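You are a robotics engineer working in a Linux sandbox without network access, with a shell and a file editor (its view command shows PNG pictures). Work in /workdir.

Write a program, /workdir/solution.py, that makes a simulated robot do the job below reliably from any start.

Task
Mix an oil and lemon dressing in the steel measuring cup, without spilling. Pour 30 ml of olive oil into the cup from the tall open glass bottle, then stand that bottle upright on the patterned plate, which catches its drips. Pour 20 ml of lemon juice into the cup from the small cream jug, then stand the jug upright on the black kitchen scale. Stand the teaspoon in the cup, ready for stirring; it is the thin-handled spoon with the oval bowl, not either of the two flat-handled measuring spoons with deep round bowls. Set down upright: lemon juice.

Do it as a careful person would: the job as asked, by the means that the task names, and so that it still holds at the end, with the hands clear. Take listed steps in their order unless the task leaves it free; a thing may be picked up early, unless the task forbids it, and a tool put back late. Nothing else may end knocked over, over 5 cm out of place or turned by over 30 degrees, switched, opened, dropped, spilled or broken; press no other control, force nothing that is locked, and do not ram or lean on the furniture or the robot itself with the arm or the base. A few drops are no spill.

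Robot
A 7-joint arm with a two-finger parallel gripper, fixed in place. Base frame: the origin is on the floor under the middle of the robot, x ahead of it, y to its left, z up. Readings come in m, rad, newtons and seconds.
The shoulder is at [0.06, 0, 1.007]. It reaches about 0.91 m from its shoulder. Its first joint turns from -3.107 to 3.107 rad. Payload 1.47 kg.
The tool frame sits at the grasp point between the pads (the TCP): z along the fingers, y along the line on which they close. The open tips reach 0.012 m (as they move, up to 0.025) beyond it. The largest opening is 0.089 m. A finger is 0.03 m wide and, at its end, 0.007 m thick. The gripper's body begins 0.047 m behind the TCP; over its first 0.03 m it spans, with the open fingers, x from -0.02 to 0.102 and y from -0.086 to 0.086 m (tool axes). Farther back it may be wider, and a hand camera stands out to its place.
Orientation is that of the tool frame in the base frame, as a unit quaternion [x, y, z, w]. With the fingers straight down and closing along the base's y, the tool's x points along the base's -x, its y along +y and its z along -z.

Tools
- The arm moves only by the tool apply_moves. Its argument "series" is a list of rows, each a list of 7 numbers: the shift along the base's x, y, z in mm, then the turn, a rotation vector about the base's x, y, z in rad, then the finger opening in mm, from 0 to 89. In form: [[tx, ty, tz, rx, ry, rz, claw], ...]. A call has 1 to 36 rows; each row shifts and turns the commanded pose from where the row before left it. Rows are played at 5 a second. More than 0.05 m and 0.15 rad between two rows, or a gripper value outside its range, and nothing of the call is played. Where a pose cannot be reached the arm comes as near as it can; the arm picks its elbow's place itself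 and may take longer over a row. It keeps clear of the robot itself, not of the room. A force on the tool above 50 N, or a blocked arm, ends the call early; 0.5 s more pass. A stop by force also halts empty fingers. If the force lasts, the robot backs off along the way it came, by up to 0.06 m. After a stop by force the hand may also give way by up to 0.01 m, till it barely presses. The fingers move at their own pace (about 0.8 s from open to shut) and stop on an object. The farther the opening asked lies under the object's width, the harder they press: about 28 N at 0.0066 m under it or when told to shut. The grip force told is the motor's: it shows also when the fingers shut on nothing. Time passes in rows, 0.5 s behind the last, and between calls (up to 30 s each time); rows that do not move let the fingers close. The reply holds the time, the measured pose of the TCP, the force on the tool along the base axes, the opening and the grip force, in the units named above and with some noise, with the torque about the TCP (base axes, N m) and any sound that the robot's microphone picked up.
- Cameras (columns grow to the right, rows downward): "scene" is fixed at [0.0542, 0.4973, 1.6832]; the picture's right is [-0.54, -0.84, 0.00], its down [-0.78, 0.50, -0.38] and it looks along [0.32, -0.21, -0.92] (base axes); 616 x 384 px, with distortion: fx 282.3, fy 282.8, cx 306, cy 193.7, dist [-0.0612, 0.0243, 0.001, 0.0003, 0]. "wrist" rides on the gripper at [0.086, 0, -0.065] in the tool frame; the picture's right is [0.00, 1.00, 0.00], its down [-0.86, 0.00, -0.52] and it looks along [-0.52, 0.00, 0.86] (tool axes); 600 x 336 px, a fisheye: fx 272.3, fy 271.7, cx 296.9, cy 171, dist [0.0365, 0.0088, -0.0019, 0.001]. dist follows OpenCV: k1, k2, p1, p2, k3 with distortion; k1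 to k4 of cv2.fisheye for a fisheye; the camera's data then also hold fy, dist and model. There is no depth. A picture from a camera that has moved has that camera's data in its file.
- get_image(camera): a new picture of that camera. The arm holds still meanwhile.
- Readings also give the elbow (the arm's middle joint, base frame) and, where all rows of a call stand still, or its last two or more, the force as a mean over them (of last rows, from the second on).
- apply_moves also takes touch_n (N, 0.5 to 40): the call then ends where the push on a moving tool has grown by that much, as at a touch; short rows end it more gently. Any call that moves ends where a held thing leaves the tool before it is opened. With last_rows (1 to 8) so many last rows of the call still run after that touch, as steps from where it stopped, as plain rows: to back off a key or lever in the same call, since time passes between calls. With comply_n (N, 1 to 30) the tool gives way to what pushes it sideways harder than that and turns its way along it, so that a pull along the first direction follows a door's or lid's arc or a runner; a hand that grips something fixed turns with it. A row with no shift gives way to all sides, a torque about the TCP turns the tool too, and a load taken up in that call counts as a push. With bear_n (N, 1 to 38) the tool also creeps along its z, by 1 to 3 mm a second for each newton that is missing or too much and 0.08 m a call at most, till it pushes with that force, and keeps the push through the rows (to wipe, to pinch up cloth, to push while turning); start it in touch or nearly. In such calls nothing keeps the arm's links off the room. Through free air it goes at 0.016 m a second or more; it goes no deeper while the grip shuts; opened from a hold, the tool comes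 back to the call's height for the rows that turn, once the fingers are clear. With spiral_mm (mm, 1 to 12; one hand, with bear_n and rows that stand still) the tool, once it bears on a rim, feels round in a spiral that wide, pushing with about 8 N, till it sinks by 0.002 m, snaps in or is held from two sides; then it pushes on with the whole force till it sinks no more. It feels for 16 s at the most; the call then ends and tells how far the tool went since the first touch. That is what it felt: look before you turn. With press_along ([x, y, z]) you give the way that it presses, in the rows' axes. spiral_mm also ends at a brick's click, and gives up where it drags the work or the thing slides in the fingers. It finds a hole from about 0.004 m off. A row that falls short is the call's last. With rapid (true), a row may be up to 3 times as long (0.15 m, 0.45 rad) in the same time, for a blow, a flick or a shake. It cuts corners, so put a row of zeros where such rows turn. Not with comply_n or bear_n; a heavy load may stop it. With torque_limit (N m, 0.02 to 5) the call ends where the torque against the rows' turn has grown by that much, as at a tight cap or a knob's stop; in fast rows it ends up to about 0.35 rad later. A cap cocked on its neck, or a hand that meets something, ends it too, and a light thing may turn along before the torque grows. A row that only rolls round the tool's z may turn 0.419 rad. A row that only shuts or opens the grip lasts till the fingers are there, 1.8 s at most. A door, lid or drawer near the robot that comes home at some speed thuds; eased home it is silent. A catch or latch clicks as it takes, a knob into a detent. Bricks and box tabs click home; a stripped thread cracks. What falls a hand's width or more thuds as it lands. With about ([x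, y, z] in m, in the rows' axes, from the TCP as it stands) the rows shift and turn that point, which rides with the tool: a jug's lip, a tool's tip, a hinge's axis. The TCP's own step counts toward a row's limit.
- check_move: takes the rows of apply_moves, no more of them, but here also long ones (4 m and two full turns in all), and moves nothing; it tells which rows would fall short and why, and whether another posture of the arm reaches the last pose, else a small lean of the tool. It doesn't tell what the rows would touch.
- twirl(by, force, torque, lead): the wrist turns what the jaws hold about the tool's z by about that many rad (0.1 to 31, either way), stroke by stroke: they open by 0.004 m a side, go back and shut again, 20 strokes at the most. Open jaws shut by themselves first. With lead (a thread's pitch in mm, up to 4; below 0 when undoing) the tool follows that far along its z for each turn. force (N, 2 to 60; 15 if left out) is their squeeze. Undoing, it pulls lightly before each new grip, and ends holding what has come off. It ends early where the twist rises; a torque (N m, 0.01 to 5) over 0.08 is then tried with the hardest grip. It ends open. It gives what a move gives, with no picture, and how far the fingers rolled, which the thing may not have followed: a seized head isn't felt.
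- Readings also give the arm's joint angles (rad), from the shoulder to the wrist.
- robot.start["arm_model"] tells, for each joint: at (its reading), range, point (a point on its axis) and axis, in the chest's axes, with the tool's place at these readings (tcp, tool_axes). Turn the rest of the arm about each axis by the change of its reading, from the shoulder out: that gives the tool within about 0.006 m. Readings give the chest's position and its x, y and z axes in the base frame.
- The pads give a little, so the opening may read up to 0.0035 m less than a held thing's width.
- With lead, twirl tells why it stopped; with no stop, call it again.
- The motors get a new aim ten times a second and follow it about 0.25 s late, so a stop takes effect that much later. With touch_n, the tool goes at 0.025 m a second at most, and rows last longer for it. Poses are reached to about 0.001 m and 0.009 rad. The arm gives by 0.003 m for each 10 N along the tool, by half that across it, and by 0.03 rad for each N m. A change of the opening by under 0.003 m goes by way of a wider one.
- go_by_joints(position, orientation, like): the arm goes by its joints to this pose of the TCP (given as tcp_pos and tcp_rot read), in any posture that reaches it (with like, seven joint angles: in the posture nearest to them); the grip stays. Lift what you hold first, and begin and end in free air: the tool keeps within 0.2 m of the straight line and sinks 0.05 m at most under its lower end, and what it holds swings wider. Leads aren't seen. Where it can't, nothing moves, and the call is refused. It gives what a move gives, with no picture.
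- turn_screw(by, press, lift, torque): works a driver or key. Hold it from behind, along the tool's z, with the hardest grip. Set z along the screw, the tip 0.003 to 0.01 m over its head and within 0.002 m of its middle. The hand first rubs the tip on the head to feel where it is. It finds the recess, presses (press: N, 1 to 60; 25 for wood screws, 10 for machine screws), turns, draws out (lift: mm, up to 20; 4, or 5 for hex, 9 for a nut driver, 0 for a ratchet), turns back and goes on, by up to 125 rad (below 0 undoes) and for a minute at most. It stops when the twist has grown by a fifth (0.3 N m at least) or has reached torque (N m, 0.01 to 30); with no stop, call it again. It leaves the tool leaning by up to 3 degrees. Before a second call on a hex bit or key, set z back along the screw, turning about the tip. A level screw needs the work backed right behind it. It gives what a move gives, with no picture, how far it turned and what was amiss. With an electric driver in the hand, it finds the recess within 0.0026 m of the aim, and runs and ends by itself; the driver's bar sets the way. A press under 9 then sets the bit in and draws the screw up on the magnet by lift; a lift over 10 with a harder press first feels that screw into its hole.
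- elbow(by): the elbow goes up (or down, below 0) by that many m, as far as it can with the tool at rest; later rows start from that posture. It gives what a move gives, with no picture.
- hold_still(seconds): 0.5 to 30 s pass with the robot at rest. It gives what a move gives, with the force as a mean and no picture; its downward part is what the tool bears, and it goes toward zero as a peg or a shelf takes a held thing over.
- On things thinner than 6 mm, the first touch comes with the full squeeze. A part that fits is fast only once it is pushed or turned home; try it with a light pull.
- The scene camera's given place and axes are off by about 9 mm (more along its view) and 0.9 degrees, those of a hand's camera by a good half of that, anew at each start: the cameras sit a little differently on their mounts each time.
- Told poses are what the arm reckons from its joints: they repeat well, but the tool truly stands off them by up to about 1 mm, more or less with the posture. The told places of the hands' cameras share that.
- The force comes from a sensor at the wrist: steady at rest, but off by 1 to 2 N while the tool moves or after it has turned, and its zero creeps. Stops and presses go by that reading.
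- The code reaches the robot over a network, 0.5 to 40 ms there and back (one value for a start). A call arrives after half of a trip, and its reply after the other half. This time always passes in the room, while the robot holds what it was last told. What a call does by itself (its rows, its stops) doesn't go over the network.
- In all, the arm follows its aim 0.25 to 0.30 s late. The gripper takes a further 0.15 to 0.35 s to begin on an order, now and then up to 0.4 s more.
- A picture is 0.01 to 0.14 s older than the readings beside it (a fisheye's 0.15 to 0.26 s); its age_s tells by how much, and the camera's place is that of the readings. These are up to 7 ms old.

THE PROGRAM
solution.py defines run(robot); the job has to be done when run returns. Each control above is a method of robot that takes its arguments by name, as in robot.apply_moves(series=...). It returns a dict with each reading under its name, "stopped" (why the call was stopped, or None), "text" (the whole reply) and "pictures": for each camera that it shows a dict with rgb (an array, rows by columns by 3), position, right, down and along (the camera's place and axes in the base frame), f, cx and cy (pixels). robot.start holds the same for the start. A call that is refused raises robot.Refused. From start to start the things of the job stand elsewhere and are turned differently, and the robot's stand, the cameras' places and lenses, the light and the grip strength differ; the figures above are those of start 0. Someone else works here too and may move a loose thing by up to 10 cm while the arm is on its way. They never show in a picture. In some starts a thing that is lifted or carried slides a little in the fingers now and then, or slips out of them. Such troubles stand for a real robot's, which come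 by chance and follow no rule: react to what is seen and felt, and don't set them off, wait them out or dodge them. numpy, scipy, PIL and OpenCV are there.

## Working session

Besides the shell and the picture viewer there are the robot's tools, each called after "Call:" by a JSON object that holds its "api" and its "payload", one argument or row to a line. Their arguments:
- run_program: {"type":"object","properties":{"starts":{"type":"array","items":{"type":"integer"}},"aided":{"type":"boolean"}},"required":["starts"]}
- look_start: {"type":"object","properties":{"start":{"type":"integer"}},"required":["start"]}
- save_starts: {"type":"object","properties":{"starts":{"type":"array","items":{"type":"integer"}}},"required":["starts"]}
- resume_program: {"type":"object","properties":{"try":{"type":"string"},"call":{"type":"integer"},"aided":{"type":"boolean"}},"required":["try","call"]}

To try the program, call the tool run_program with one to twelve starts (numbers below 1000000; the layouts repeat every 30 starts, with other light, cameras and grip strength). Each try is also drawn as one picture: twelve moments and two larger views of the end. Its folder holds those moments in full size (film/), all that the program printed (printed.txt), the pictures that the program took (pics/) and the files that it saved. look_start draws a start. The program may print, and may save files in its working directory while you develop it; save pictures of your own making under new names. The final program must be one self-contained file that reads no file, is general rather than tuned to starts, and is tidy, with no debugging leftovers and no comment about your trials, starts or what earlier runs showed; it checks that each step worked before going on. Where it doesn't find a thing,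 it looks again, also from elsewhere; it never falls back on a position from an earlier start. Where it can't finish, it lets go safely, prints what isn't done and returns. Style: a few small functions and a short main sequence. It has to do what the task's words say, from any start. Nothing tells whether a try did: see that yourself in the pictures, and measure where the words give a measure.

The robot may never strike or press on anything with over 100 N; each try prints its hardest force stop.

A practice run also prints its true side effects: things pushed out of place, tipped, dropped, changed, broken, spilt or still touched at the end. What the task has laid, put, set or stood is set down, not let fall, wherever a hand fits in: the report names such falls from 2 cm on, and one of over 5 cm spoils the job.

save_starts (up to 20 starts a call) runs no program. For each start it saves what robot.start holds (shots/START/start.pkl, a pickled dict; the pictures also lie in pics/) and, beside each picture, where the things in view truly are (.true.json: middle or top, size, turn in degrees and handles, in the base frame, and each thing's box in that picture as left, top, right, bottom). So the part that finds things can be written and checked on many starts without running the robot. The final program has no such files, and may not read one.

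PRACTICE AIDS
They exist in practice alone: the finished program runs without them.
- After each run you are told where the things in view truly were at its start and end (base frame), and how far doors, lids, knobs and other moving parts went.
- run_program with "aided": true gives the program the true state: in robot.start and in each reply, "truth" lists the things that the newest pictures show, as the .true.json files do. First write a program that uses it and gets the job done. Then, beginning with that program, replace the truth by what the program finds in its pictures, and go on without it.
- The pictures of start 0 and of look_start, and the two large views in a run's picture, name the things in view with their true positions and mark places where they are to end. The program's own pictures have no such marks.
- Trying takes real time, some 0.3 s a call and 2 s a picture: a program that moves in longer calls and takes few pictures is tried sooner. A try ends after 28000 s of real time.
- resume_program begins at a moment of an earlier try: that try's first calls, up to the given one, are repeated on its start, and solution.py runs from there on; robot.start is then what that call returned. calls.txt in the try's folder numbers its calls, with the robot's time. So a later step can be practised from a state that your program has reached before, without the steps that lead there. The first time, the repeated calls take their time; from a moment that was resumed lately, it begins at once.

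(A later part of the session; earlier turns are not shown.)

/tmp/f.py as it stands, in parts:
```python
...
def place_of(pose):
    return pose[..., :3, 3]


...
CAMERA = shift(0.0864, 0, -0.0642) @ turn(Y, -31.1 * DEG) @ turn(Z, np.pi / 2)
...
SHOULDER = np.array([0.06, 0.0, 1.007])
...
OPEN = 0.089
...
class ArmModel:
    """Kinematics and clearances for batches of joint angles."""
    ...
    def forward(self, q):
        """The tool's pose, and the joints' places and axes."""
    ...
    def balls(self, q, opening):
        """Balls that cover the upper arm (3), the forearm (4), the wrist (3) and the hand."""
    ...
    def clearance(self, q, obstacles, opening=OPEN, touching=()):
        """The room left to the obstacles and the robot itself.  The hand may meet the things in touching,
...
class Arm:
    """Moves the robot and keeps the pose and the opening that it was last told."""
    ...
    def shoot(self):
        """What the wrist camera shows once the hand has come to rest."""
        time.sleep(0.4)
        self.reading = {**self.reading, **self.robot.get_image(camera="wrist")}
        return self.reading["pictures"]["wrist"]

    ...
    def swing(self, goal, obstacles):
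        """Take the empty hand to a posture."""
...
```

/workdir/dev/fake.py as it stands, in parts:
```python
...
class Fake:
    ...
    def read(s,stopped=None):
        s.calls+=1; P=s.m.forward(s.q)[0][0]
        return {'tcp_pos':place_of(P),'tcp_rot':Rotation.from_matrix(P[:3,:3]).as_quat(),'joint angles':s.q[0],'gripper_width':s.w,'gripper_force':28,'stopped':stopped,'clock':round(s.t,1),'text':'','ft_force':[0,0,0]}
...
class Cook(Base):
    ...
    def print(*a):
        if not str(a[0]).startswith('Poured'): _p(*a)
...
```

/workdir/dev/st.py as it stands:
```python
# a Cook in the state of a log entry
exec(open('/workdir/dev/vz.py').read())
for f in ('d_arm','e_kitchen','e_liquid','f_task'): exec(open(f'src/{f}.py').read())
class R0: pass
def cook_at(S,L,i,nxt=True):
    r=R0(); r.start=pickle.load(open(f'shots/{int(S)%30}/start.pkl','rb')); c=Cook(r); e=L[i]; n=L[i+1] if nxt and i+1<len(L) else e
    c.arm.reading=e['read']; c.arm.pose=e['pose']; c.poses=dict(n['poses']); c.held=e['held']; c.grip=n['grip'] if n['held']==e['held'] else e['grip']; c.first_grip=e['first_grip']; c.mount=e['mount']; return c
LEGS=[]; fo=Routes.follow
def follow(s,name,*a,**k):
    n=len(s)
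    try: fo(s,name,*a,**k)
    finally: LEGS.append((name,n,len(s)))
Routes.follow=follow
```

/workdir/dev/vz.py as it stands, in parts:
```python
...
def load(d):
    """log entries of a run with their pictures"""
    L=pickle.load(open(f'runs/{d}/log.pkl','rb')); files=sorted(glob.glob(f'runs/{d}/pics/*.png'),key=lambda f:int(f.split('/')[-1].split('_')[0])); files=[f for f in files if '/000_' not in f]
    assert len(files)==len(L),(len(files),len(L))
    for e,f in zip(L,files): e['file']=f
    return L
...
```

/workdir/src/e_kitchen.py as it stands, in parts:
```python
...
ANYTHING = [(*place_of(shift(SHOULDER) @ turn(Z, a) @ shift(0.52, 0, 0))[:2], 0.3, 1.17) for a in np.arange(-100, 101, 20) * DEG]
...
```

View /workdir/runs/016_start8/film.png

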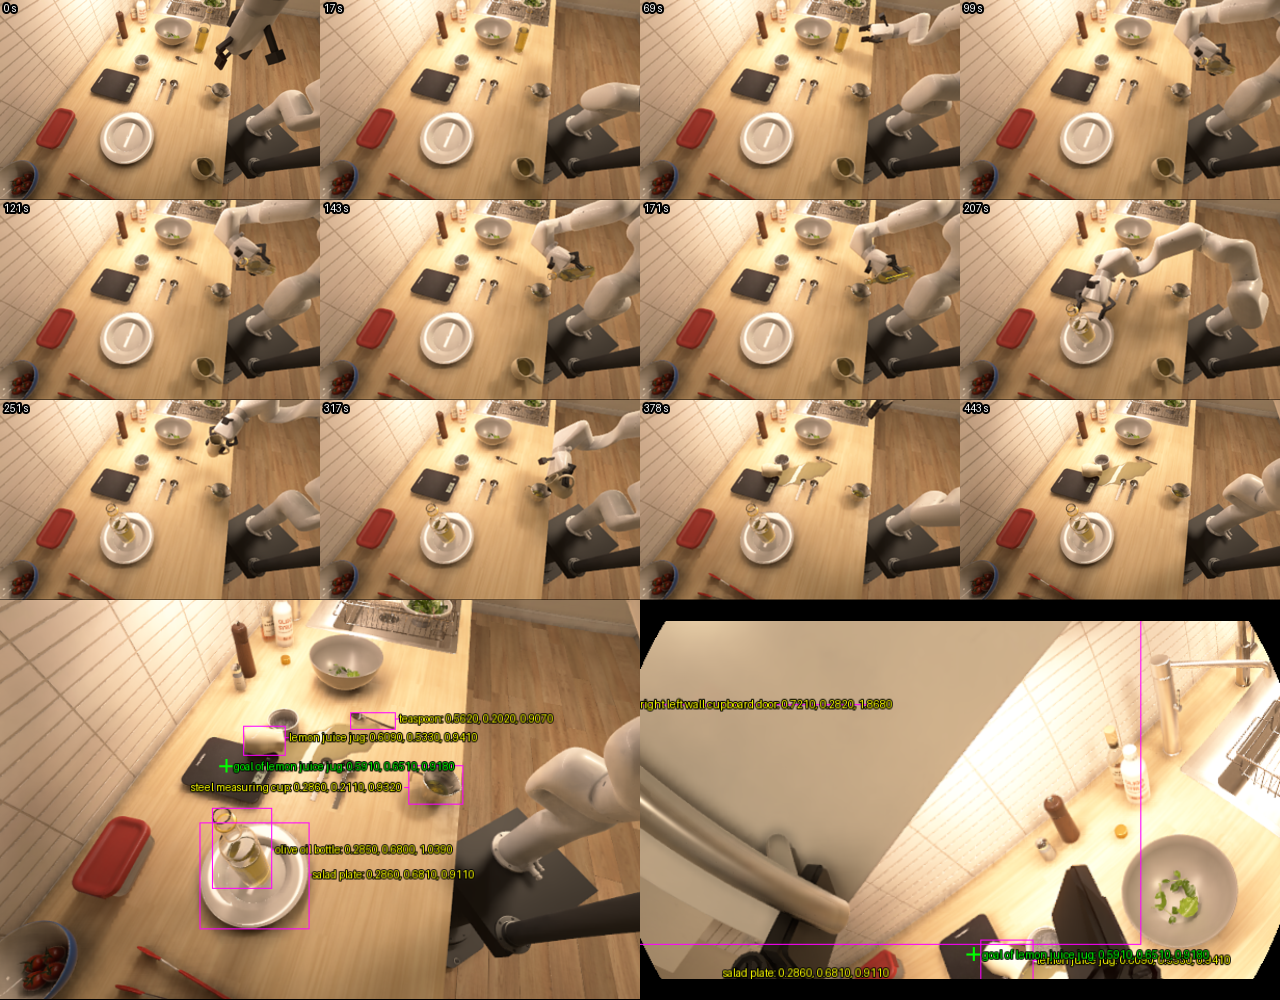

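```bash
cd /workdir; cat > /tmp/t.py <<'E'
exec(open('/workdir/dev/st.py').read())
seen={}
for d in sorted(glob.glob('runs/01[256]_start*')+glob.glob('runs/01[34]_start*')):
    try: L=pickle.load(open(d+'/log.pkl','rb'))
    except Exception: continue
    S=int(d.split('start')[1])
    for e in L:
        for t in e.get('truth') or []:
            c=t.get('centre',t.get('top'))
            if c and c[2]>1.22: seen[(S,t['name'])]=t
for S in range(40):
    for c in ('scene','wrist'):
        try: t=json.load(open(f'shots/{S}/pics/000_{c}.true.json'))
        except Exception: continue
        for x in (t if isinstance(t,list) else t['things']):
            cc=x.get('centre',x.get('top'))
            if cc and cc[2]>1.22: seen[(S,x['name'])]=x
for k,t in sorted(seen.items()): print(k,{a:b for a,b in t.items() if a not in('name','box')})
r=R0(); r.start=pickle.load(open('shots/8/start.pkl','rb')); m=ArmModel(r.start)
for q in ((0,-.4,0,1.75,0,1.5,0),(0,-.4,0,1.75,0,1.2,0),r.start['joint angles']):
    b=m.balls(np.array([q]),OPEN)[0]; rr=norm(b[:,:2]-SHOULDER[:2],axis=1)+b[:,3]; zz=b[:,2]+b[:,3]; print(np.c_[rr,zz][[2,3,4,6,7,8,9,20,15,21]].round(2).tolist())
E
python3 /tmp/t.py | cut -c1-260
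```

```text
(22, 'olive oil bottle') {'centre': [0.228, 0.55, 1.228], 'size': [0.064, 0.064, 0.268], 'yaw': -149.0, 'tilt': 15, 'foot_top_z': [1.087, 1.368]}
[[0.17, 1.34], [0.16, 1.38], [0.1, 1.44], [0.15, 1.46], [0.22, 1.48], [0.31, 1.5], [0.3, 1.5], [0.36, 1.52], [0.48, 1.36], [0.4, 1.24]]
[[0.17, 1.34], [0.16, 1.38], [0.1, 1.44], [0.15, 1.46], [0.22, 1.48], [0.31, 1.5], [0.3, 1.5], [0.35, 1.54], [0.5, 1.43], [0.46, 1.29]]
[[0.14, 1.35], [0.13, 1.39], [0.07, 1.45], [0.18, 1.48], [0.25, 1.5], [0.34, 1.52], [0.33, 1.52], [0.4, 1.52], [0.34, 1.33], [0.41, 1.23]]
```

```bash
cd /workdir; cat > dev/up.py <<'E'

import pickle
def run(robot):
    arm=Arm(robot); seen={}
    arm.swing(np.array([0,-.7,0,1.3,0,.35,0]),ANYTHING)
    for a in (-1,0,1):
        arm.swing(np.array([a,-.7,0,1.3,0,-.15,0]),ANYTHING); arm.shoot()
        for t in arm.reading['truth']: seen[t['name']]=t
    pickle.dump(seen,open('seen.pkl','wb'))
E
cat > /tmp/t.py <<'E'
exec(open('/workdir/dev/st.py').read())
r=R0(); r.start=pickle.load(open('shots/8/start.pkl','rb')); m=ArmModel(r.start)
for q in ((0,-.7,0,1.3,0,.35,0),(0,-.7,0,1.3,0,-.15,0),(0,-1.1,0,0.9,0,-.15,0),(0,-1.2,0,0.7,0,-.2,0)):
    P=m.forward(np.array([q]))[0][0]; print(place_of(P),(P@CAMERA)[:3,2],m.clearance(np.array([q]),ANYTHING))
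E
python3 /tmp/t.py
```

```text
[ 0.1974 -0.0002  1.7967] [ 0.997  -0.0001  0.0779] [0.034]
[ 0.0798 -0.0002  1.8467] [ 0.8376 -0.0002  0.5463] [0.034]
[-0.4773 -0.0002  1.7128] [ 0.1916 -0.0002  0.9815] [0.0758]
[-0.6434 -0.0002  1.5654] [-0.1565 -0.0003  0.9877] [0.072]
```

```bash
cd /workdir; wc -l src/*.py; cat src/a_geom.py src/b_see.py
```

```text
   88 src/a_geom.py
  177 src/b_see.py
   49 src/b_things.py
  195 src/c_plan.py
   75 src/d_arm.py
  194 src/e_kitchen.py
  101 src/e_liquid.py
  398 src/f_task.py
 1277 total
"""Mix an oil and lemon dressing in the steel measuring cup.

Things are found by fitting their outlines to the pictures.  Each handling (grasp, carry, pour, set
down) is chosen from many sampled routes, played through on a model of the arm.  The liquids are dosed
in small pours, with the level in the cup measured after each.  Lengths are in m, angles in rad.
"""
import time
from dataclasses import dataclass

import cv2
import numpy as np
from numpy.linalg import inv, norm
from scipy import interpolate, ndimage
from scipy.spatial.transform import Rotation

X, Y, Z = np.eye(3)
DEG = np.pi / 180
COUNTER = 0.9
RNG = np.random.default_rng(0)
uniform = RNG.uniform


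class Trouble(Exception):
    """A step could not be done."""


class NoWay(Trouble):
    def __str__(self):
        return "the arm has no clear way"


# ---------------------------------------------------------------- poses (4 x 4, singly or in batches)

def shift(*xyz):
    v = np.stack(np.broadcast_arrays(*xyz), -1) if len(xyz) == 3 else np.asarray(xyz[0], float)
    pose = np.tile(np.eye(4), v.shape[:-1] + (1, 1))
    pose[..., :3, 3] = v
    return pose


def turn(axis, angle=1.0):
    v = np.asarray(axis) * np.asarray(angle, float)[..., None]
    pose = np.tile(np.eye(4), v.shape[:-1] + (1, 1))
    pose[..., :3, :3] = Rotation.from_rotvec(v.reshape(-1, 3)).as_matrix().reshape(v.shape + (3,))
    return pose


def place_of(pose):
    return pose[..., :3, 3]


def carried(pose, points):
    """Points given in the frame of a pose, in the base frame."""
    return points @ np.swapaxes(pose[..., :3, :3], -1, -2) + place_of(pose)[..., None, :]


def carried_balls(pose, balls):
    """The same for balls, which are rows of x, y, z and radius."""
    centres = carried(pose, balls[:, :3])
    return np.concatenate([centres, np.broadcast_to(balls[:, 3:], centres.shape[:-1] + (1,))], -1)


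def gap(a, b):
    """Shift and rotation vector that lead from pose a to pose b."""
    rot = b[..., :3, :3] @ np.swapaxes(a[..., :3, :3], -1, -2)
    rotvec = Rotation.from_matrix(rot.reshape(-1, 3, 3)).as_rotvec().reshape(rot.shape[:-1])
    return place_of(b) - place_of(a), rotvec


def moved(pose, step, rotvec):
    out = turn(rotvec) @ pose
    out[..., :3, 3] = place_of(pose) + step
    return out


def heading(direction):
    return np.arctan2(direction[..., 1], direction[..., 0])


def wrapped(angle):
    return (angle + np.pi) % (2 * np.pi) - np.pi


def pointing(azimuth, pitch):
    """The tool pointing along an azimuth, pitch below level, with its camera on top."""
    return turn(Z, azimuth) @ turn(Y, np.pi / 2 + pitch) @ turn(Z, np.pi)


# ---------------------------------------------------------------- pictures, and outlines fitted to them

CAMERA = shift(0.0864, 0, -0.0642) @ turn(Y, -31.1 * DEG) @ turn(Z, np.pi / 2)
BLURS = np.array([0.4, 1, 2, 3.5, 6])
UPRIGHT = [0.0025, 0.0025, 0, 0, 0, 0.05]       # how far a first guess at a standing thing may be off


class Picture:
    """A picture of the wrist camera with its geometry, and the directions of its edges as doubled complex
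    angles.  What the balls (x, y, z, radius) hide is left out."""

    def __init__(self, data, correction=np.eye(4), balls=()):
        self.data, self.told = data, shift(data["position"])
        self.told[:3, :3] = np.transpose([data["right"], data["down"], data["along"]])
        self.tool = self.told @ inv(CAMERA)
        self.axes, self.position = (self.told @ correction)[:3, :3], place_of(self.told @ correction)
        self.colour = np.log(cv2.GaussianBlur(data["rgb"].astype(np.float32), (0, 0), 0.7) + 12)
        rows, columns = np.indices(self.colour.shape[:2])
        pixels = columns + 1j * rows
        self.shown = np.abs(pixels - data["cx"] - 1j * data["cy"]) < 1.12 * data["f"]
        for *centre, radius in balls:
            size = 1.1 * data["f"] * np.arcsin(min(1, radius / norm(centre - self.position)))
            self.shown &= np.abs(pixels - self.pixel(np.array(centre))) > size
        slope = (cv2.Scharr(self.colour, -1, 1, 0) + 1j * cv2.Scharr(self.colour, -1, 0, 1)) / 32
        energy = (np.abs(slope) ** 2).sum(2)
        edges = self.shown * (slope ** 2).sum(2) / (energy + 12 * np.median(energy))
        self.edges = [ndimage.gaussian_filter(edges, blur) for blur in BLURS]

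    def pixel(self, points):
        """Where points appear, as column + 1j * row."""
        x, y, z = np.moveaxis((points - self.position) @ self.axes, -1, 0)
        k, off = self.data["dist"], np.sqrt(x * x + y * y) + 1e-9
        t = np.arctan2(off, z)
        t2 = np.minimum(t * t, 2)
        scale = t / off * (1 + t2 * (k[0] + t2 * (k[1] + t2 * (k[2] + t2 * k[3]))))
        return self.data["cx"] + self.data["f"] * scale * x + 1j * (self.data["cy"] + self.data["fy"] * scale * y)

    @staticmethod
    def sample(layer, pixel, order=1):
        return ndimage.map_coordinates(layer, [pixel.imag, pixel.real], order=order)


def spaced(line, spacing):
    """Evenly spaced rows along a line of rows (x, y, z, radius) given in mm, and its direction at each."""
    line = np.array(line, float) / 1000
    ends = np.r_[0, np.cumsum(norm(np.diff(line[:, :3], axis=0), axis=1))]
    curve, along = interpolate.PchipInterpolator(ends, line), np.arange(spacing / 2, ends[-1], spacing)
    return curve(along), curve(along, 1)[:, :3]


def ring(radius, height, thick=0.0, spout=0.0, wide=1.0):
    """A level ring, perhaps drawn out along x to a spout that takes that much of it to either side."""
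    angle = np.linspace(-np.pi, np.pi, 73)
    out = np.maximum(0, 1 - np.hypot(angle, 0.1) / wide)
    radius = radius + spout * (out / out.max()) ** 2
    return np.c_[radius * np.cos(angle), radius * np.sin(angle), np.full(73, height), np.full(73, thick)]


def mirrored(line):
    return [line, np.array(line) * (1, -1, 1, 1)]


class Shape:
    """The outline of a thing, in mm: rods along lines, the profile (radius, height) of a round body, and
    lines beside it that are bare of edges.  A search first tries its core, in so many turns, every slack m."""

    def __init__(self, lines, profile=None, bare=(), spacing=0.002, slack=0.005, core=None, turns=1):
        parts = [spaced(line, spacing) for line in [*lines, *bare]]
        self.rods, self.directions = (np.vstack(part) for part in zip(*parts))
        self.signs = np.concatenate([np.full(len(rods), 1 if k < len(lines) else -1) for k, (rods, _) in enumerate(parts)])
        self.profile, self.slack, self.core, self.turns = np.zeros((3, 0)), slack, core or self, turns
        self.middle = self.rods[:, :3].mean(0)
        if profile:
            radius, height = np.array(profile).T / 1000
            curve, height = interpolate.PchipInterpolator(height, radius), np.linspace(height[0], height[-1], 2000)
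            length = height + 0.03 * np.cumsum(np.abs(np.gradient(np.arctan(curve(height, 1)))))
            height = np.interp(np.arange(length[0], length[-1], spacing), length, height)
            self.profile = np.array([height, curve(height), curve(height, 1)])
            self.middle = Z * height.mean()

    def edges(self, poses, eye, every):
        """The outline's points and directions as seen from the eye, and how each of them counts."""
        rods, back = self.rods[::every], poses[:, :3, :3].swapaxes(1, 2)
        points, directions = carried(poses, rods[:, :3]), self.directions[::every] @ back
        side = np.cross(directions, points - eye)
        points += side * (rods[:, 3] * (-1) ** np.arange(len(rods)) / norm(side, axis=2))[..., None]
        parts = [(points, directions, np.broadcast_to(self.signs[::every], points.shape[:2]))]
        height, radius, slope = self.profile[:, ::every]
        x, y, z = np.einsum("nji,ni->jn", back, eye - place_of(poses))[..., None]
        cosine = (radius + slope * (z - height)) / (np.hypot(x, y) + 1e-9)
        for side in (-1, 1):
            angle = np.arctan2(y, x) + side * np.arccos(np.clip(cosine, -1, 1))
            out = np.stack([np.cos(angle), np.sin(angle), 0 * angle], -1)
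            points = carried(poses, out * radius[:, None] + Z * height[:, None])
            parts.append((points, np.cross((out - Z * slope[:, None]) @ back, points - eye), np.abs(cosine) < 1))
        return (np.concatenate(part, 1) for part in zip(*parts))

    def match(self, pictures, poses, slack=0.0, every=1):
        """How well the pictures' edges follow the outline in each pose, give or take the slack: from 0 (by
        chance) to 1."""
        total, count = np.zeros((2, len(poses)))
        for picture in pictures:
            rays = carried(poses, self.middle[None])[:, 0] - picture.position
            distance = norm(rays, axis=1)
            ahead = np.flatnonzero(rays @ picture.axes[:, 2] > 0.35 * distance)
            for part in np.split(ahead, range(2000, len(ahead), 2000)) if len(ahead) else ():
                points, directions, shows = self.edges(poses[part], picture.position, every)
                pixel = picture.pixel(points)
                way = picture.pixel(points + 1e-4 * directions) - pixel
                blur = np.abs(BLURS - slack * picture.data["f"] / np.median(distance[ahead])).argmin()
                found = picture.sample(picture.edges[blur], pixel, int(blur < 2))
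                total[part] -= np.where(shows < 0, np.abs(found), shows * (found * way.conj() / (way + 1e-12)).real).sum(1)
                count[part] += ((shows > 0) & picture.sample(picture.shown, pixel, 0)).sum(1)
        return total / np.maximum(count, 0.7 * ((self.signs > 0).sum() + self.profile.shape[1]) / every * len(pictures) ** 0.45)

    def settle(self, pictures, pose, spread, frame=None, rounds=12):
        """The best matching pose near the given one, and its match.  spread: how far it may be off along
        x, y and z and in its turns about them, in the given frame or else its own."""
        mean, scatter, weights = np.zeros(6), np.diag(spread), np.linspace(2, 0, 12) / 12
        frame = pose if frame is None else frame
        for left in np.linspace(1, 0, rounds):
            change = mean + RNG.normal(0, 1, (200, len(scatter))) @ scatter
            poses = frame @ turn(change[:, 3:]) @ shift(change[:, :3]) @ inv(frame) @ pose
            match = self.match(pictures, poses, 0.6 * max(spread[:3]) * left ** 3, 3 if left > 0.3 else 1)
            best = change[np.argsort(0.002 * ((change / np.maximum(spread, 1e-9)) ** 2).sum(1) - match)[:12]]
            mean, scatter = weights @ best, (best - mean) * np.sqrt(weights)[:, None]
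        return poses[match.argmax()], match.max()

    def pick(self, pictures, poses, slack, spread, middle=np.eye(4)):
        """The best matching pose near any of the given ones, and its match.  It turns about the middle."""
        best = poses[np.argsort(-self.match(pictures, poses, slack, 2))[:4]]
        return max((self.settle(pictures, pose, spread, pose @ middle, 9) for pose in best), key=lambda fit: fit[1])

    def search(self, pictures, origin, low, high, avoid=()):
        """The best matching upright pose, and its match.  It lies between two corners (x, y) in the
        frame of the origin, and outside the circles (x, y, radius) to avoid."""
        def best(shape, poses, count, slack, by_turn=1):
            poses = poses[np.argsort(-shape.match(pictures, poses, slack, 5))]
            cells = np.c_[place_of(poses) / (2 * self.slack), by_turn * 2 * heading(poses[:, :3, 0])].round()
            return poses[np.sort(np.unique(cells, axis=0, return_index=True)[1])[:count]]

        slack = min(self.slack, np.sqrt(np.prod(np.subtract(high, low)) / 8000))
        x, y, spin = np.mgrid[low[0]:high[0]:slack, low[1]:high[1]:slack, :self.turns].reshape(3, -1)
        poses = origin @ shift(x, y, 0) @ turn(Z, (spin + uniform(0, 1, len(x))) * np.pi / self.turns)
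        for x, y, radius in avoid:
            poses = poses[norm(place_of(poses)[:, :2] - (x, y), axis=1) > radius]
        poses = best(self.core, poses, 150, slack, 0)[:, None] @ turn(Z, np.arange(0, 360, 5) * DEG)
        for count, slack in ((100, slack), (25, 0.5 * slack)):
            jitter = RNG.normal(0, 0.7, (50, 3)) * (slack, slack, 15 * slack)
            poses = best(self, poses.reshape(-1, 4, 4), count, slack)[:, None] @ shift(jitter * (1, 1, 0)) @ turn(Z, jitter[:, 2])
        poses = [self.settle(pictures, pose, UPRIGHT, rounds=8)[0] for pose in best(self, poses.reshape(-1, 4, 4), 6, slack / 2)]
        pose = max(poses, key=lambda pose: self.trust(pictures, pose) + self.match(pictures, pose[None])[0])
        pose, _ = self.pick(pictures, pose @ turn(Z, np.arange(0, 360, 12) * DEG), 0.001, UPRIGHT)
        return pose, self.trust(pictures, pose)

    def trust(self, pictures, pose):
        """The mean match of an upright pose in the three pictures that show most of it, which need not
        quite agree on its place."""
        def hidden(picture):
            pixel = picture.pixel(carried(pose, self.rods[:, :3]))
            return norm(place_of(pose) - picture.position) - picture.sample(picture.shown, pixel, 0).mean()

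        return np.mean([self.settle([picture], pose, UPRIGHT, rounds=7)[1] for picture in sorted(pictures, key=hidden)[:3]])


FINGERS = Shape(mirrored([(15, 52.9, -26, 0), (15, 52.9, -5, 0)]) + mirrored([(15, 52, -3, 0), (15, 52, 12.1, 0)])
                + mirrored([(15, 52, 12.1, 0), (15, 46, 12.1, 0)]) + mirrored([(13, 44.5, 11.8, 0), (-13.9, 44.5, 11.8, 0)])
                + mirrored([(-13.9, 44.5, 11.8, 0), (-13.9, 44.5, -20, 0)]), spacing=0.001)


def mounting(pictures):
    """How the wrist camera stands off its told pose, by where the open fingers appear in its pictures."""
    picture, tool = pictures[0], pictures[0].tool
    picture.edges = [np.mean(layers, 0) for layers in zip(*(each.edges for each in pictures))]
    poses = tool @ shift(RNG.normal(0, 0.006, (5000, 3)))
    seen, _ = FINGERS.settle([picture], poses[FINGERS.match([picture], poses, 0.001, 3).argmax()], [0.002] * 6, rounds=18)
    return inv(picture.told) @ tool @ inv(seen) @ picture.told
```

```bash
cd /workdir; cat src/b_things.py src/c_plan.py
```

```text
def rod(radius, *points):
    """A line through points (x, z)."""
    return [(x, 0, z, radius) for x, z in points]


def frame(left, right, half, height):
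    """The four sides of a level oblong."""
    return [[(x, -half, height, 0), (x, half, height, 0)] for x in (left, right)] + mirrored([(left, half, height, 0), (right, half, height, 0)])


SPOON_HANDLE = [(-23, 0, 12.5, 2.3), (-44, 0, 11, 1.8), (-79, 0, 6.9, 3.2), (-115, 0, 3.2, 4.2)]
SHAPES = dict(      # in the order in which they are looked for
    scale=Shape(frame(-108.8, 108.8, 84, 16) + frame(-97.8, -72.9, 30.3, 18), spacing=0.005, slack=0.012, turns=8),
    bowl=Shape([ring(116.3, 91.8)], spacing=0.006, slack=0.008),
    plate=Shape([ring(114.6, 20.3), ring(79.4, 14.8), ring(64.9, 4.5)], spacing=0.006, slack=0.008),
    jug=Shape([ring(29.4, 98.5, 1.1, 7.5, 0.76), rod(5.7, (-32, 84), (-50, 86), (-64, 79), (-71.6, 65), (-66, 48), (-53, 33), (-40, 26))],
              [(28.8, 0), (31.1, 8), (34.8, 20), (37.6, 35), (35, 52), (32.2, 66), (30.4, 80)]),
    cup=Shape([ring(42.4, 64.4, 0.75, 5.6, 0.6), rod(1.15, (-43, 60), (-58, 59.4), (-65.4, 54), (-71, 35))], [(23.7, 0), (25.7, 2), (34.6, 31), (40.7, 60)]),
    salt=Shape([ring(42.4, 45, 1.8)], [(40, 0), (43, 4), (43.3, 40)]),
    bottle=Shape([ring(12.6, 245.7, 1), ring(11.4, 267.6), rod(28.3, (0, 15), (0, 120))],
                 [(27, 0), (31.2, 5), (31.2, 166), (29, 175), (24, 185), (18.8, 195), (13.6, 205), (12.5, 215), (12.5, 240)], spacing=0.003),
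    spoon=Shape([ring(14, 7.4) * (1.6, 1, 1, 1), SPOON_HANDLE],
                bare=[[(45, 0, 0, 2), (28, 0, 0, 2)], [(-25, 0, 0, 13), (-110, 0, 0, 14)], [(20, 0, 0, 23), (-20, 0, 0, 23)]],
                spacing=0.001, slack=0.004, core=Shape([ring(17, 7)], spacing=0.0012)))
CLOSE_UPS = dict(   # what shows of a thing in the hand, or right before it
    bottle=Shape([ring(12.9, 245.7, 1.4)], [(31.1, 110), (31.1, 166), (30.7, 170), (29.2, 175), (24, 185), (18.65, 195), (13.75, 205),
                                            (12.6, 210), (12.1, 220), (12.1, 240)], spacing=0.0012),
    jug=Shape([ring(30.35, 100.1, 0, 8.2, 0.7), rod(6.4, (-40, 88), (-50, 87.3), (-60.8, 81.6), (-70.3, 68.9), (-69.6, 56))], spacing=0.001),
    cup=Shape([ring(42.4, 64, 1.0, 5.6, 0.6)], spacing=0.0005),
    spoon=Shape([SPOON_HANDLE], spacing=0.0007))


def aiming(pictures, poses):
    """The turn of the wrist camera about the fingertips that makes all pictures agree on where these things are."""
    tips, rows = np.array([0, 0.035, 0.1]), [np.eye(3, 4 + 2 * len(poses)) * 0.05]
    for k, (name, pose) in enumerate(poses.items()):
        for picture in pictures:
            seen, match = SHAPES[name].settle([picture], pose, [0.004, 0.004, 0, 0, 0, 0.015], rounds=9)
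            ray = place_of(seen) - picture.position
            moves = np.cross(picture.axes.T, ray - picture.axes @ tips)
            moves -= ray * moves[:, 2:] / ray[2]
            row = np.c_[-moves[:, :2].T, np.eye(2, 2 * len(poses), 2 * k), place_of(seen)[:2] - place_of(pose)[:2]]
            rows.append(row * (match > 0.35) * (ray[2] / norm(ray)) ** 2)
    rows = np.vstack(rows)
    return shift(tips) @ turn(np.linalg.lstsq(rows[:, :-1], rows[:, -1], rcond=None)[0][:3]) @ shift(-tips)


# ---------------------------------------------------------------- a model of the arm, and routes tried on it

SHOULDER = np.array([0.06, 0.0, 1.007])
MAST = (-0.11, 0.175, 0.035, 1.5)            # obstacles are upright cylinders: x, y, radius, top
HEAD = np.array([-0.08, 0.18, 1.55, 0.12])
OPEN = 0.089
PALM = [(0, y, -0.07, 0.025) for y in (-0.03, 0, 0.03)] + [(0, y, -0.11, 0.036) for y in (-0.017, 0.017)] + [
    (0.089, 0, -0.086, 0.021), (0.055, 0, -0.115, 0.015), (-0.042, 0, -0.104, 0.025), (0, 0, -0.165, 0.045),
    (0, 0, -0.21, 0.043), (0, 0, -0.255, 0.043)]


def hand_balls(opening):
    """Balls (x, y, z, radius) that cover the hand, in the tool frame."""
    y, tip = opening / 2, 0.025 - 1.6 * opening ** 2
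    finger = [(x, y + 0.005, tip - back, 0.009) for x in (-0.008, 0.008) for back in (0.008, 0.03)]
    finger += [(0, 0.04 + 0.75 * y, -0.045 - 0.6 * y, 0.013), (0, 0.02 + 0.85 * y, -0.045, 0.013)]
    return np.array(PALM + finger + [(x, -y, z, r) for x, y, z, r in finger])


def clear_of(balls, obstacles):
    """The least distance from the balls of each candidate to the obstacles."""
    x, y, radius, top = np.array(obstacles).T
    side = np.hypot(balls[..., :1] - x, balls[..., 1:2] - y) - radius
    above = balls[..., 2:3] - top
    distance = np.where((side > 0) & (above > 0), np.hypot(side, above), np.maximum(side, above))
    return (distance.min(-1) - balls[..., 3]).min(-1)


def apart(a, b):
    """The least distance between two sets of balls, for each candidate."""
    return (norm(a[:, :, None, :3] - b[:, None, :, :3], axis=3) - a[:, :, None, 3] - b[:, None, :, 3]).min((1, 2))


class ArmModel:
    """Kinematics and clearances for batches of joint angles."""

    def __init__(self, start):
        told, chest = start["arm_model"], np.array(start["chest position"])
        self.at, (self.low, self.high) = np.array(told["at"]), np.array(told["range"]).T
        self.low[3] = 0.53      # the elbow is never quite stretched
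        self.points = np.vstack([told["point"], told["tcp"]]) + chest
        self.axes = np.array(told["axis"]) / norm(told["axis"], axis=1, keepdims=True)
        self.cross = np.cross(np.eye(3), self.axes[:, None])
        self.tool = Rotation.from_matrix(np.transpose(told["tool_axes"])).as_matrix()

    def forward(self, q):
        """The tool's pose, and the joints' places and axes."""
        a = (q - self.at)[..., None, None]
        turns = np.eye(3) + np.sin(a) * self.cross + (1 - np.cos(a)) * (self.cross @ self.cross)
        points, axes, rot = np.empty((len(q), 8, 3)), np.empty((len(q), 7, 3)), np.eye(3)
        points[:, 0] = self.points[0]
        for i in range(7):
            rot = rot @ turns[:, i]
            axes[:, i] = rot @ self.axes[i]
            points[:, i + 1] = points[:, i] + rot @ (self.points[i + 1] - self.points[i])
        pose = shift(points[:, 7])
        pose[:, :3, :3] = rot @ self.tool
        return pose, points[:, :7], axes

    def reach(self, q, goal, rounds, damping=1e-4):
        """The joints nearest to q that reach the goals, as the robot picks them, and what is left over."""
        for done in range(rounds + 1):
            pose, points, axes = self.forward(q)
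            error = np.hstack(gap(pose, goal))
            if done == rounds:
                return q, np.abs(error).max(1)
            jac = np.concatenate([np.cross(axes, place_of(pose)[:, None] - points), axes], 2)
            step = (jac @ np.linalg.solve(jac.swapaxes(1, 2) @ jac + damping * np.eye(6), error[..., None]))[..., 0]
            q = np.clip(q + step / np.maximum(1, 2 * np.abs(step).max(1, keepdims=True)), self.low, self.high)

    def freedom(self, q):
        return np.minimum(q - self.low, self.high - q).min(1)

    def balls(self, q, opening):
        """Balls that cover the upper arm (3), the forearm (4), the wrist (3) and the hand."""
        pose, points, axes = self.forward(q)
        upper = [points[:, 2] - axes[:, 2] * back for back in (0.2, 0.1, 0)]
        fore = [points[:, 3] - axes[:, 3] * 0.03] + [points[:, 4] - axes[:, 4] * back for back in (0.3, 0.23, 0.16)]
        wrist = [points[:, 4] - axes[:, 4] * 0.09 - axes[:, 5] * 0.04, points[:, 4] - axes[:, 5] * 0.045, points[:, 4]]
        radii = np.tile([0.06, 0.06, 0.06, 0.085, 0.06, 0.055, 0.05, 0.05, 0.052, 0.052], (len(q), 1))
        return np.hstack([np.dstack([np.stack(upper + fore + wrist, 1), radii]), carried_balls(pose, hand_balls(opening))])

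    def clearance(self, q, obstacles, opening=OPEN, touching=()):
        """The room left to the obstacles and the robot itself.  The hand may meet the things in touching,
        which the rest of the arm has to keep off."""
        balls = self.balls(q, opening)
        return np.min([clear_of(balls, [MAST, *obstacles]), clear_of(balls[:, :10], [MAST, *touching]),
                       clear_of(balls[:, 5:], [(*SHOULDER[:2], 0.075, 1.075)]), apart(balls, HEAD[None, None]),
                       apart(balls[:, 7:], balls[:, :3]), apart(balls[:, 10:], balls[:, 3:7]) + 0.01], 0)


class Routes:
    """Candidate routes of the hand, extended leg by leg; those that the arm can't follow drop out.
    Whatever array is set as an attribute holds one row for each candidate."""

    def __init__(self, model, q, **choices):
        self.model = model
        self.first = self.q = q
        self.pose = model.forward(q)[0]
        self.freedom, self.cost = np.ones(len(q)), np.zeros(len(q))
        vars(self).update(choices)

    @classmethod
    def anywhere(cls, model, poses, **choices):
        """Routes that begin at the poses, in whatever posture."""
        seeds = uniform(0.7 * model.low, 0.7 * model.high, (len(poses), 7))
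        seeds[:, 0] = heading(place_of(poses) - SHOULDER) + RNG.normal(0, 0.8, len(poses))
        seeds[:, 1:3] *= 0.5
        q, error = model.reach(seeds, poses, 25, 1e-3)
        routes = cls(model, q, **choices)
        routes.pose = poses
        routes.keep((error < 1e-3) & (model.freedom(q) > 0.15))
        return routes

    def __len__(self):
        return len(self.q)

    def keep(self, which):
        vars(self).update({name: rows[which] for name, rows in vars(self).items() if isinstance(rows, np.ndarray)})
        if not len(self):
            raise NoWay

    def score(self):
        return np.minimum(self.freedom / 0.4, 1) - self.cost

    def branch(self, count):
        """Copy the candidates, the better ones more often, to try different next legs on them."""
        weight = np.exp(2.5 * (self.score() - self.score().max()))
        self.keep(RNG.choice(len(self), count, p=weight / weight.sum()))
        return count

    def follow(self, name, poses, obstacles, load=None, least=0.008, **hand):
        """Add a leg through the poses.  load: balls of a held thing, whose frame the tool has at self.grip."""
        setattr(self, name, np.stack([np.broadcast_to(pose, self.pose.shape) for pose in poses], 1))
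        self.room = np.full(len(self), 0.03)
        for k in range(len(poses)):
            step, rotvec = gap(self.pose, getattr(self, name)[:, k])
            parts = int(max(norm(step, axis=1).max() / 0.03, norm(rotvec, axis=1).max() / 0.15)) + 1
            self.step, self.rotvec = step / parts, rotvec / parts
            for _ in range(parts):
                self.pose = moved(self.pose, self.step, self.rotvec)
                q, error = self.model.reach(self.q, self.pose, 2)
                swing, self.q = np.abs(q - self.q).max(1), q
                allowed = 0.02 + 2.5 * norm(self.rotvec, axis=1) + 10 * norm(self.step, axis=1)
                room = self.model.clearance(q, obstacles, **hand)
                if load is not None:
                    balls = carried_balls(self.pose @ inv(self.grip), load)
                    room = np.minimum(room, clear_of(balls, [MAST, (*SHOULDER[:2], 0.12, 1.4), *obstacles]))
                self.room, self.freedom = np.minimum(self.room, room), np.minimum(self.freedom, self.model.freedom(q))
                self.cost = self.cost + 0.04 * swing
                self.keep((error < 2e-3) & (swing < allowed) & (room > least) & (self.freedom > 0.08))
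        self.cost = self.cost + 20 * (0.03 - self.room)

    def carry(self, name, goals, obstacles, load, **hand):
        """Add a leg that takes an upright held thing to the goals, turning it either way round."""
        begin, count = self.pose @ inv(self.grip), len(self)
        spin = wrapped(heading(goals[:, :3, 0]) - heading(begin[:, :3, 0]))
        spin -= 2 * np.pi * np.sign(spin) * (np.abs(spin) > uniform(1.5, 4, count))
        middle = (place_of(begin) + place_of(goals)) / 2
        middle[:, 2] = np.maximum(begin[:, 2, 3], goals[:, 2, 3]) + uniform(0, 0.1, count)
        middle[:, :2] += (middle - SHOULDER)[:, :2] * uniform(-0.15, 0.35, (count, 1))
        via = shift(middle) @ turn(Z, heading(begin[:, :3, 0]) + spin / 2)
        self.follow(name, [via @ self.grip, goals @ self.grip], obstacles, load, **hand)

    def best(self, count=1):
        self.keep(np.argsort(-self.score())[:count])
        return self


def joint_line(a, b, step):
    return np.linspace(a, b, int(np.abs(b - a).max() / step) + 2)


def joint_way(model, start, goal, obstacles):
    """Joint angles to pass through on a clear way from start to goal."""
    need = min(0.05, model.clearance(np.array([start, goal]), obstacles).min() - 0.004)

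    def free(a, b):
        return model.clearance(joint_line(a, b, 0.05), obstacles).min() >= need

    if free(start, goal):
        return [goal]
    trees = [[start]], [[goal]]
    for attempt in range(1500):
        near = start + (goal - start) * uniform() + RNG.normal(0, 0.25 + attempt / 400, 7)
        via = np.clip(near, model.low + 0.1, model.high - 0.1)
        joined = []
        for tree in trees:
            way = min(tree, key=lambda way: norm(way[-1] - via) + 0.5 * len(way))
            if free(way[-1], via):
                tree.append(way + [via])
                joined.append(way)
        if len(joined) == 2:
            return joined[0][1:] + [via] + joined[1][::-1]
    raise NoWay
```

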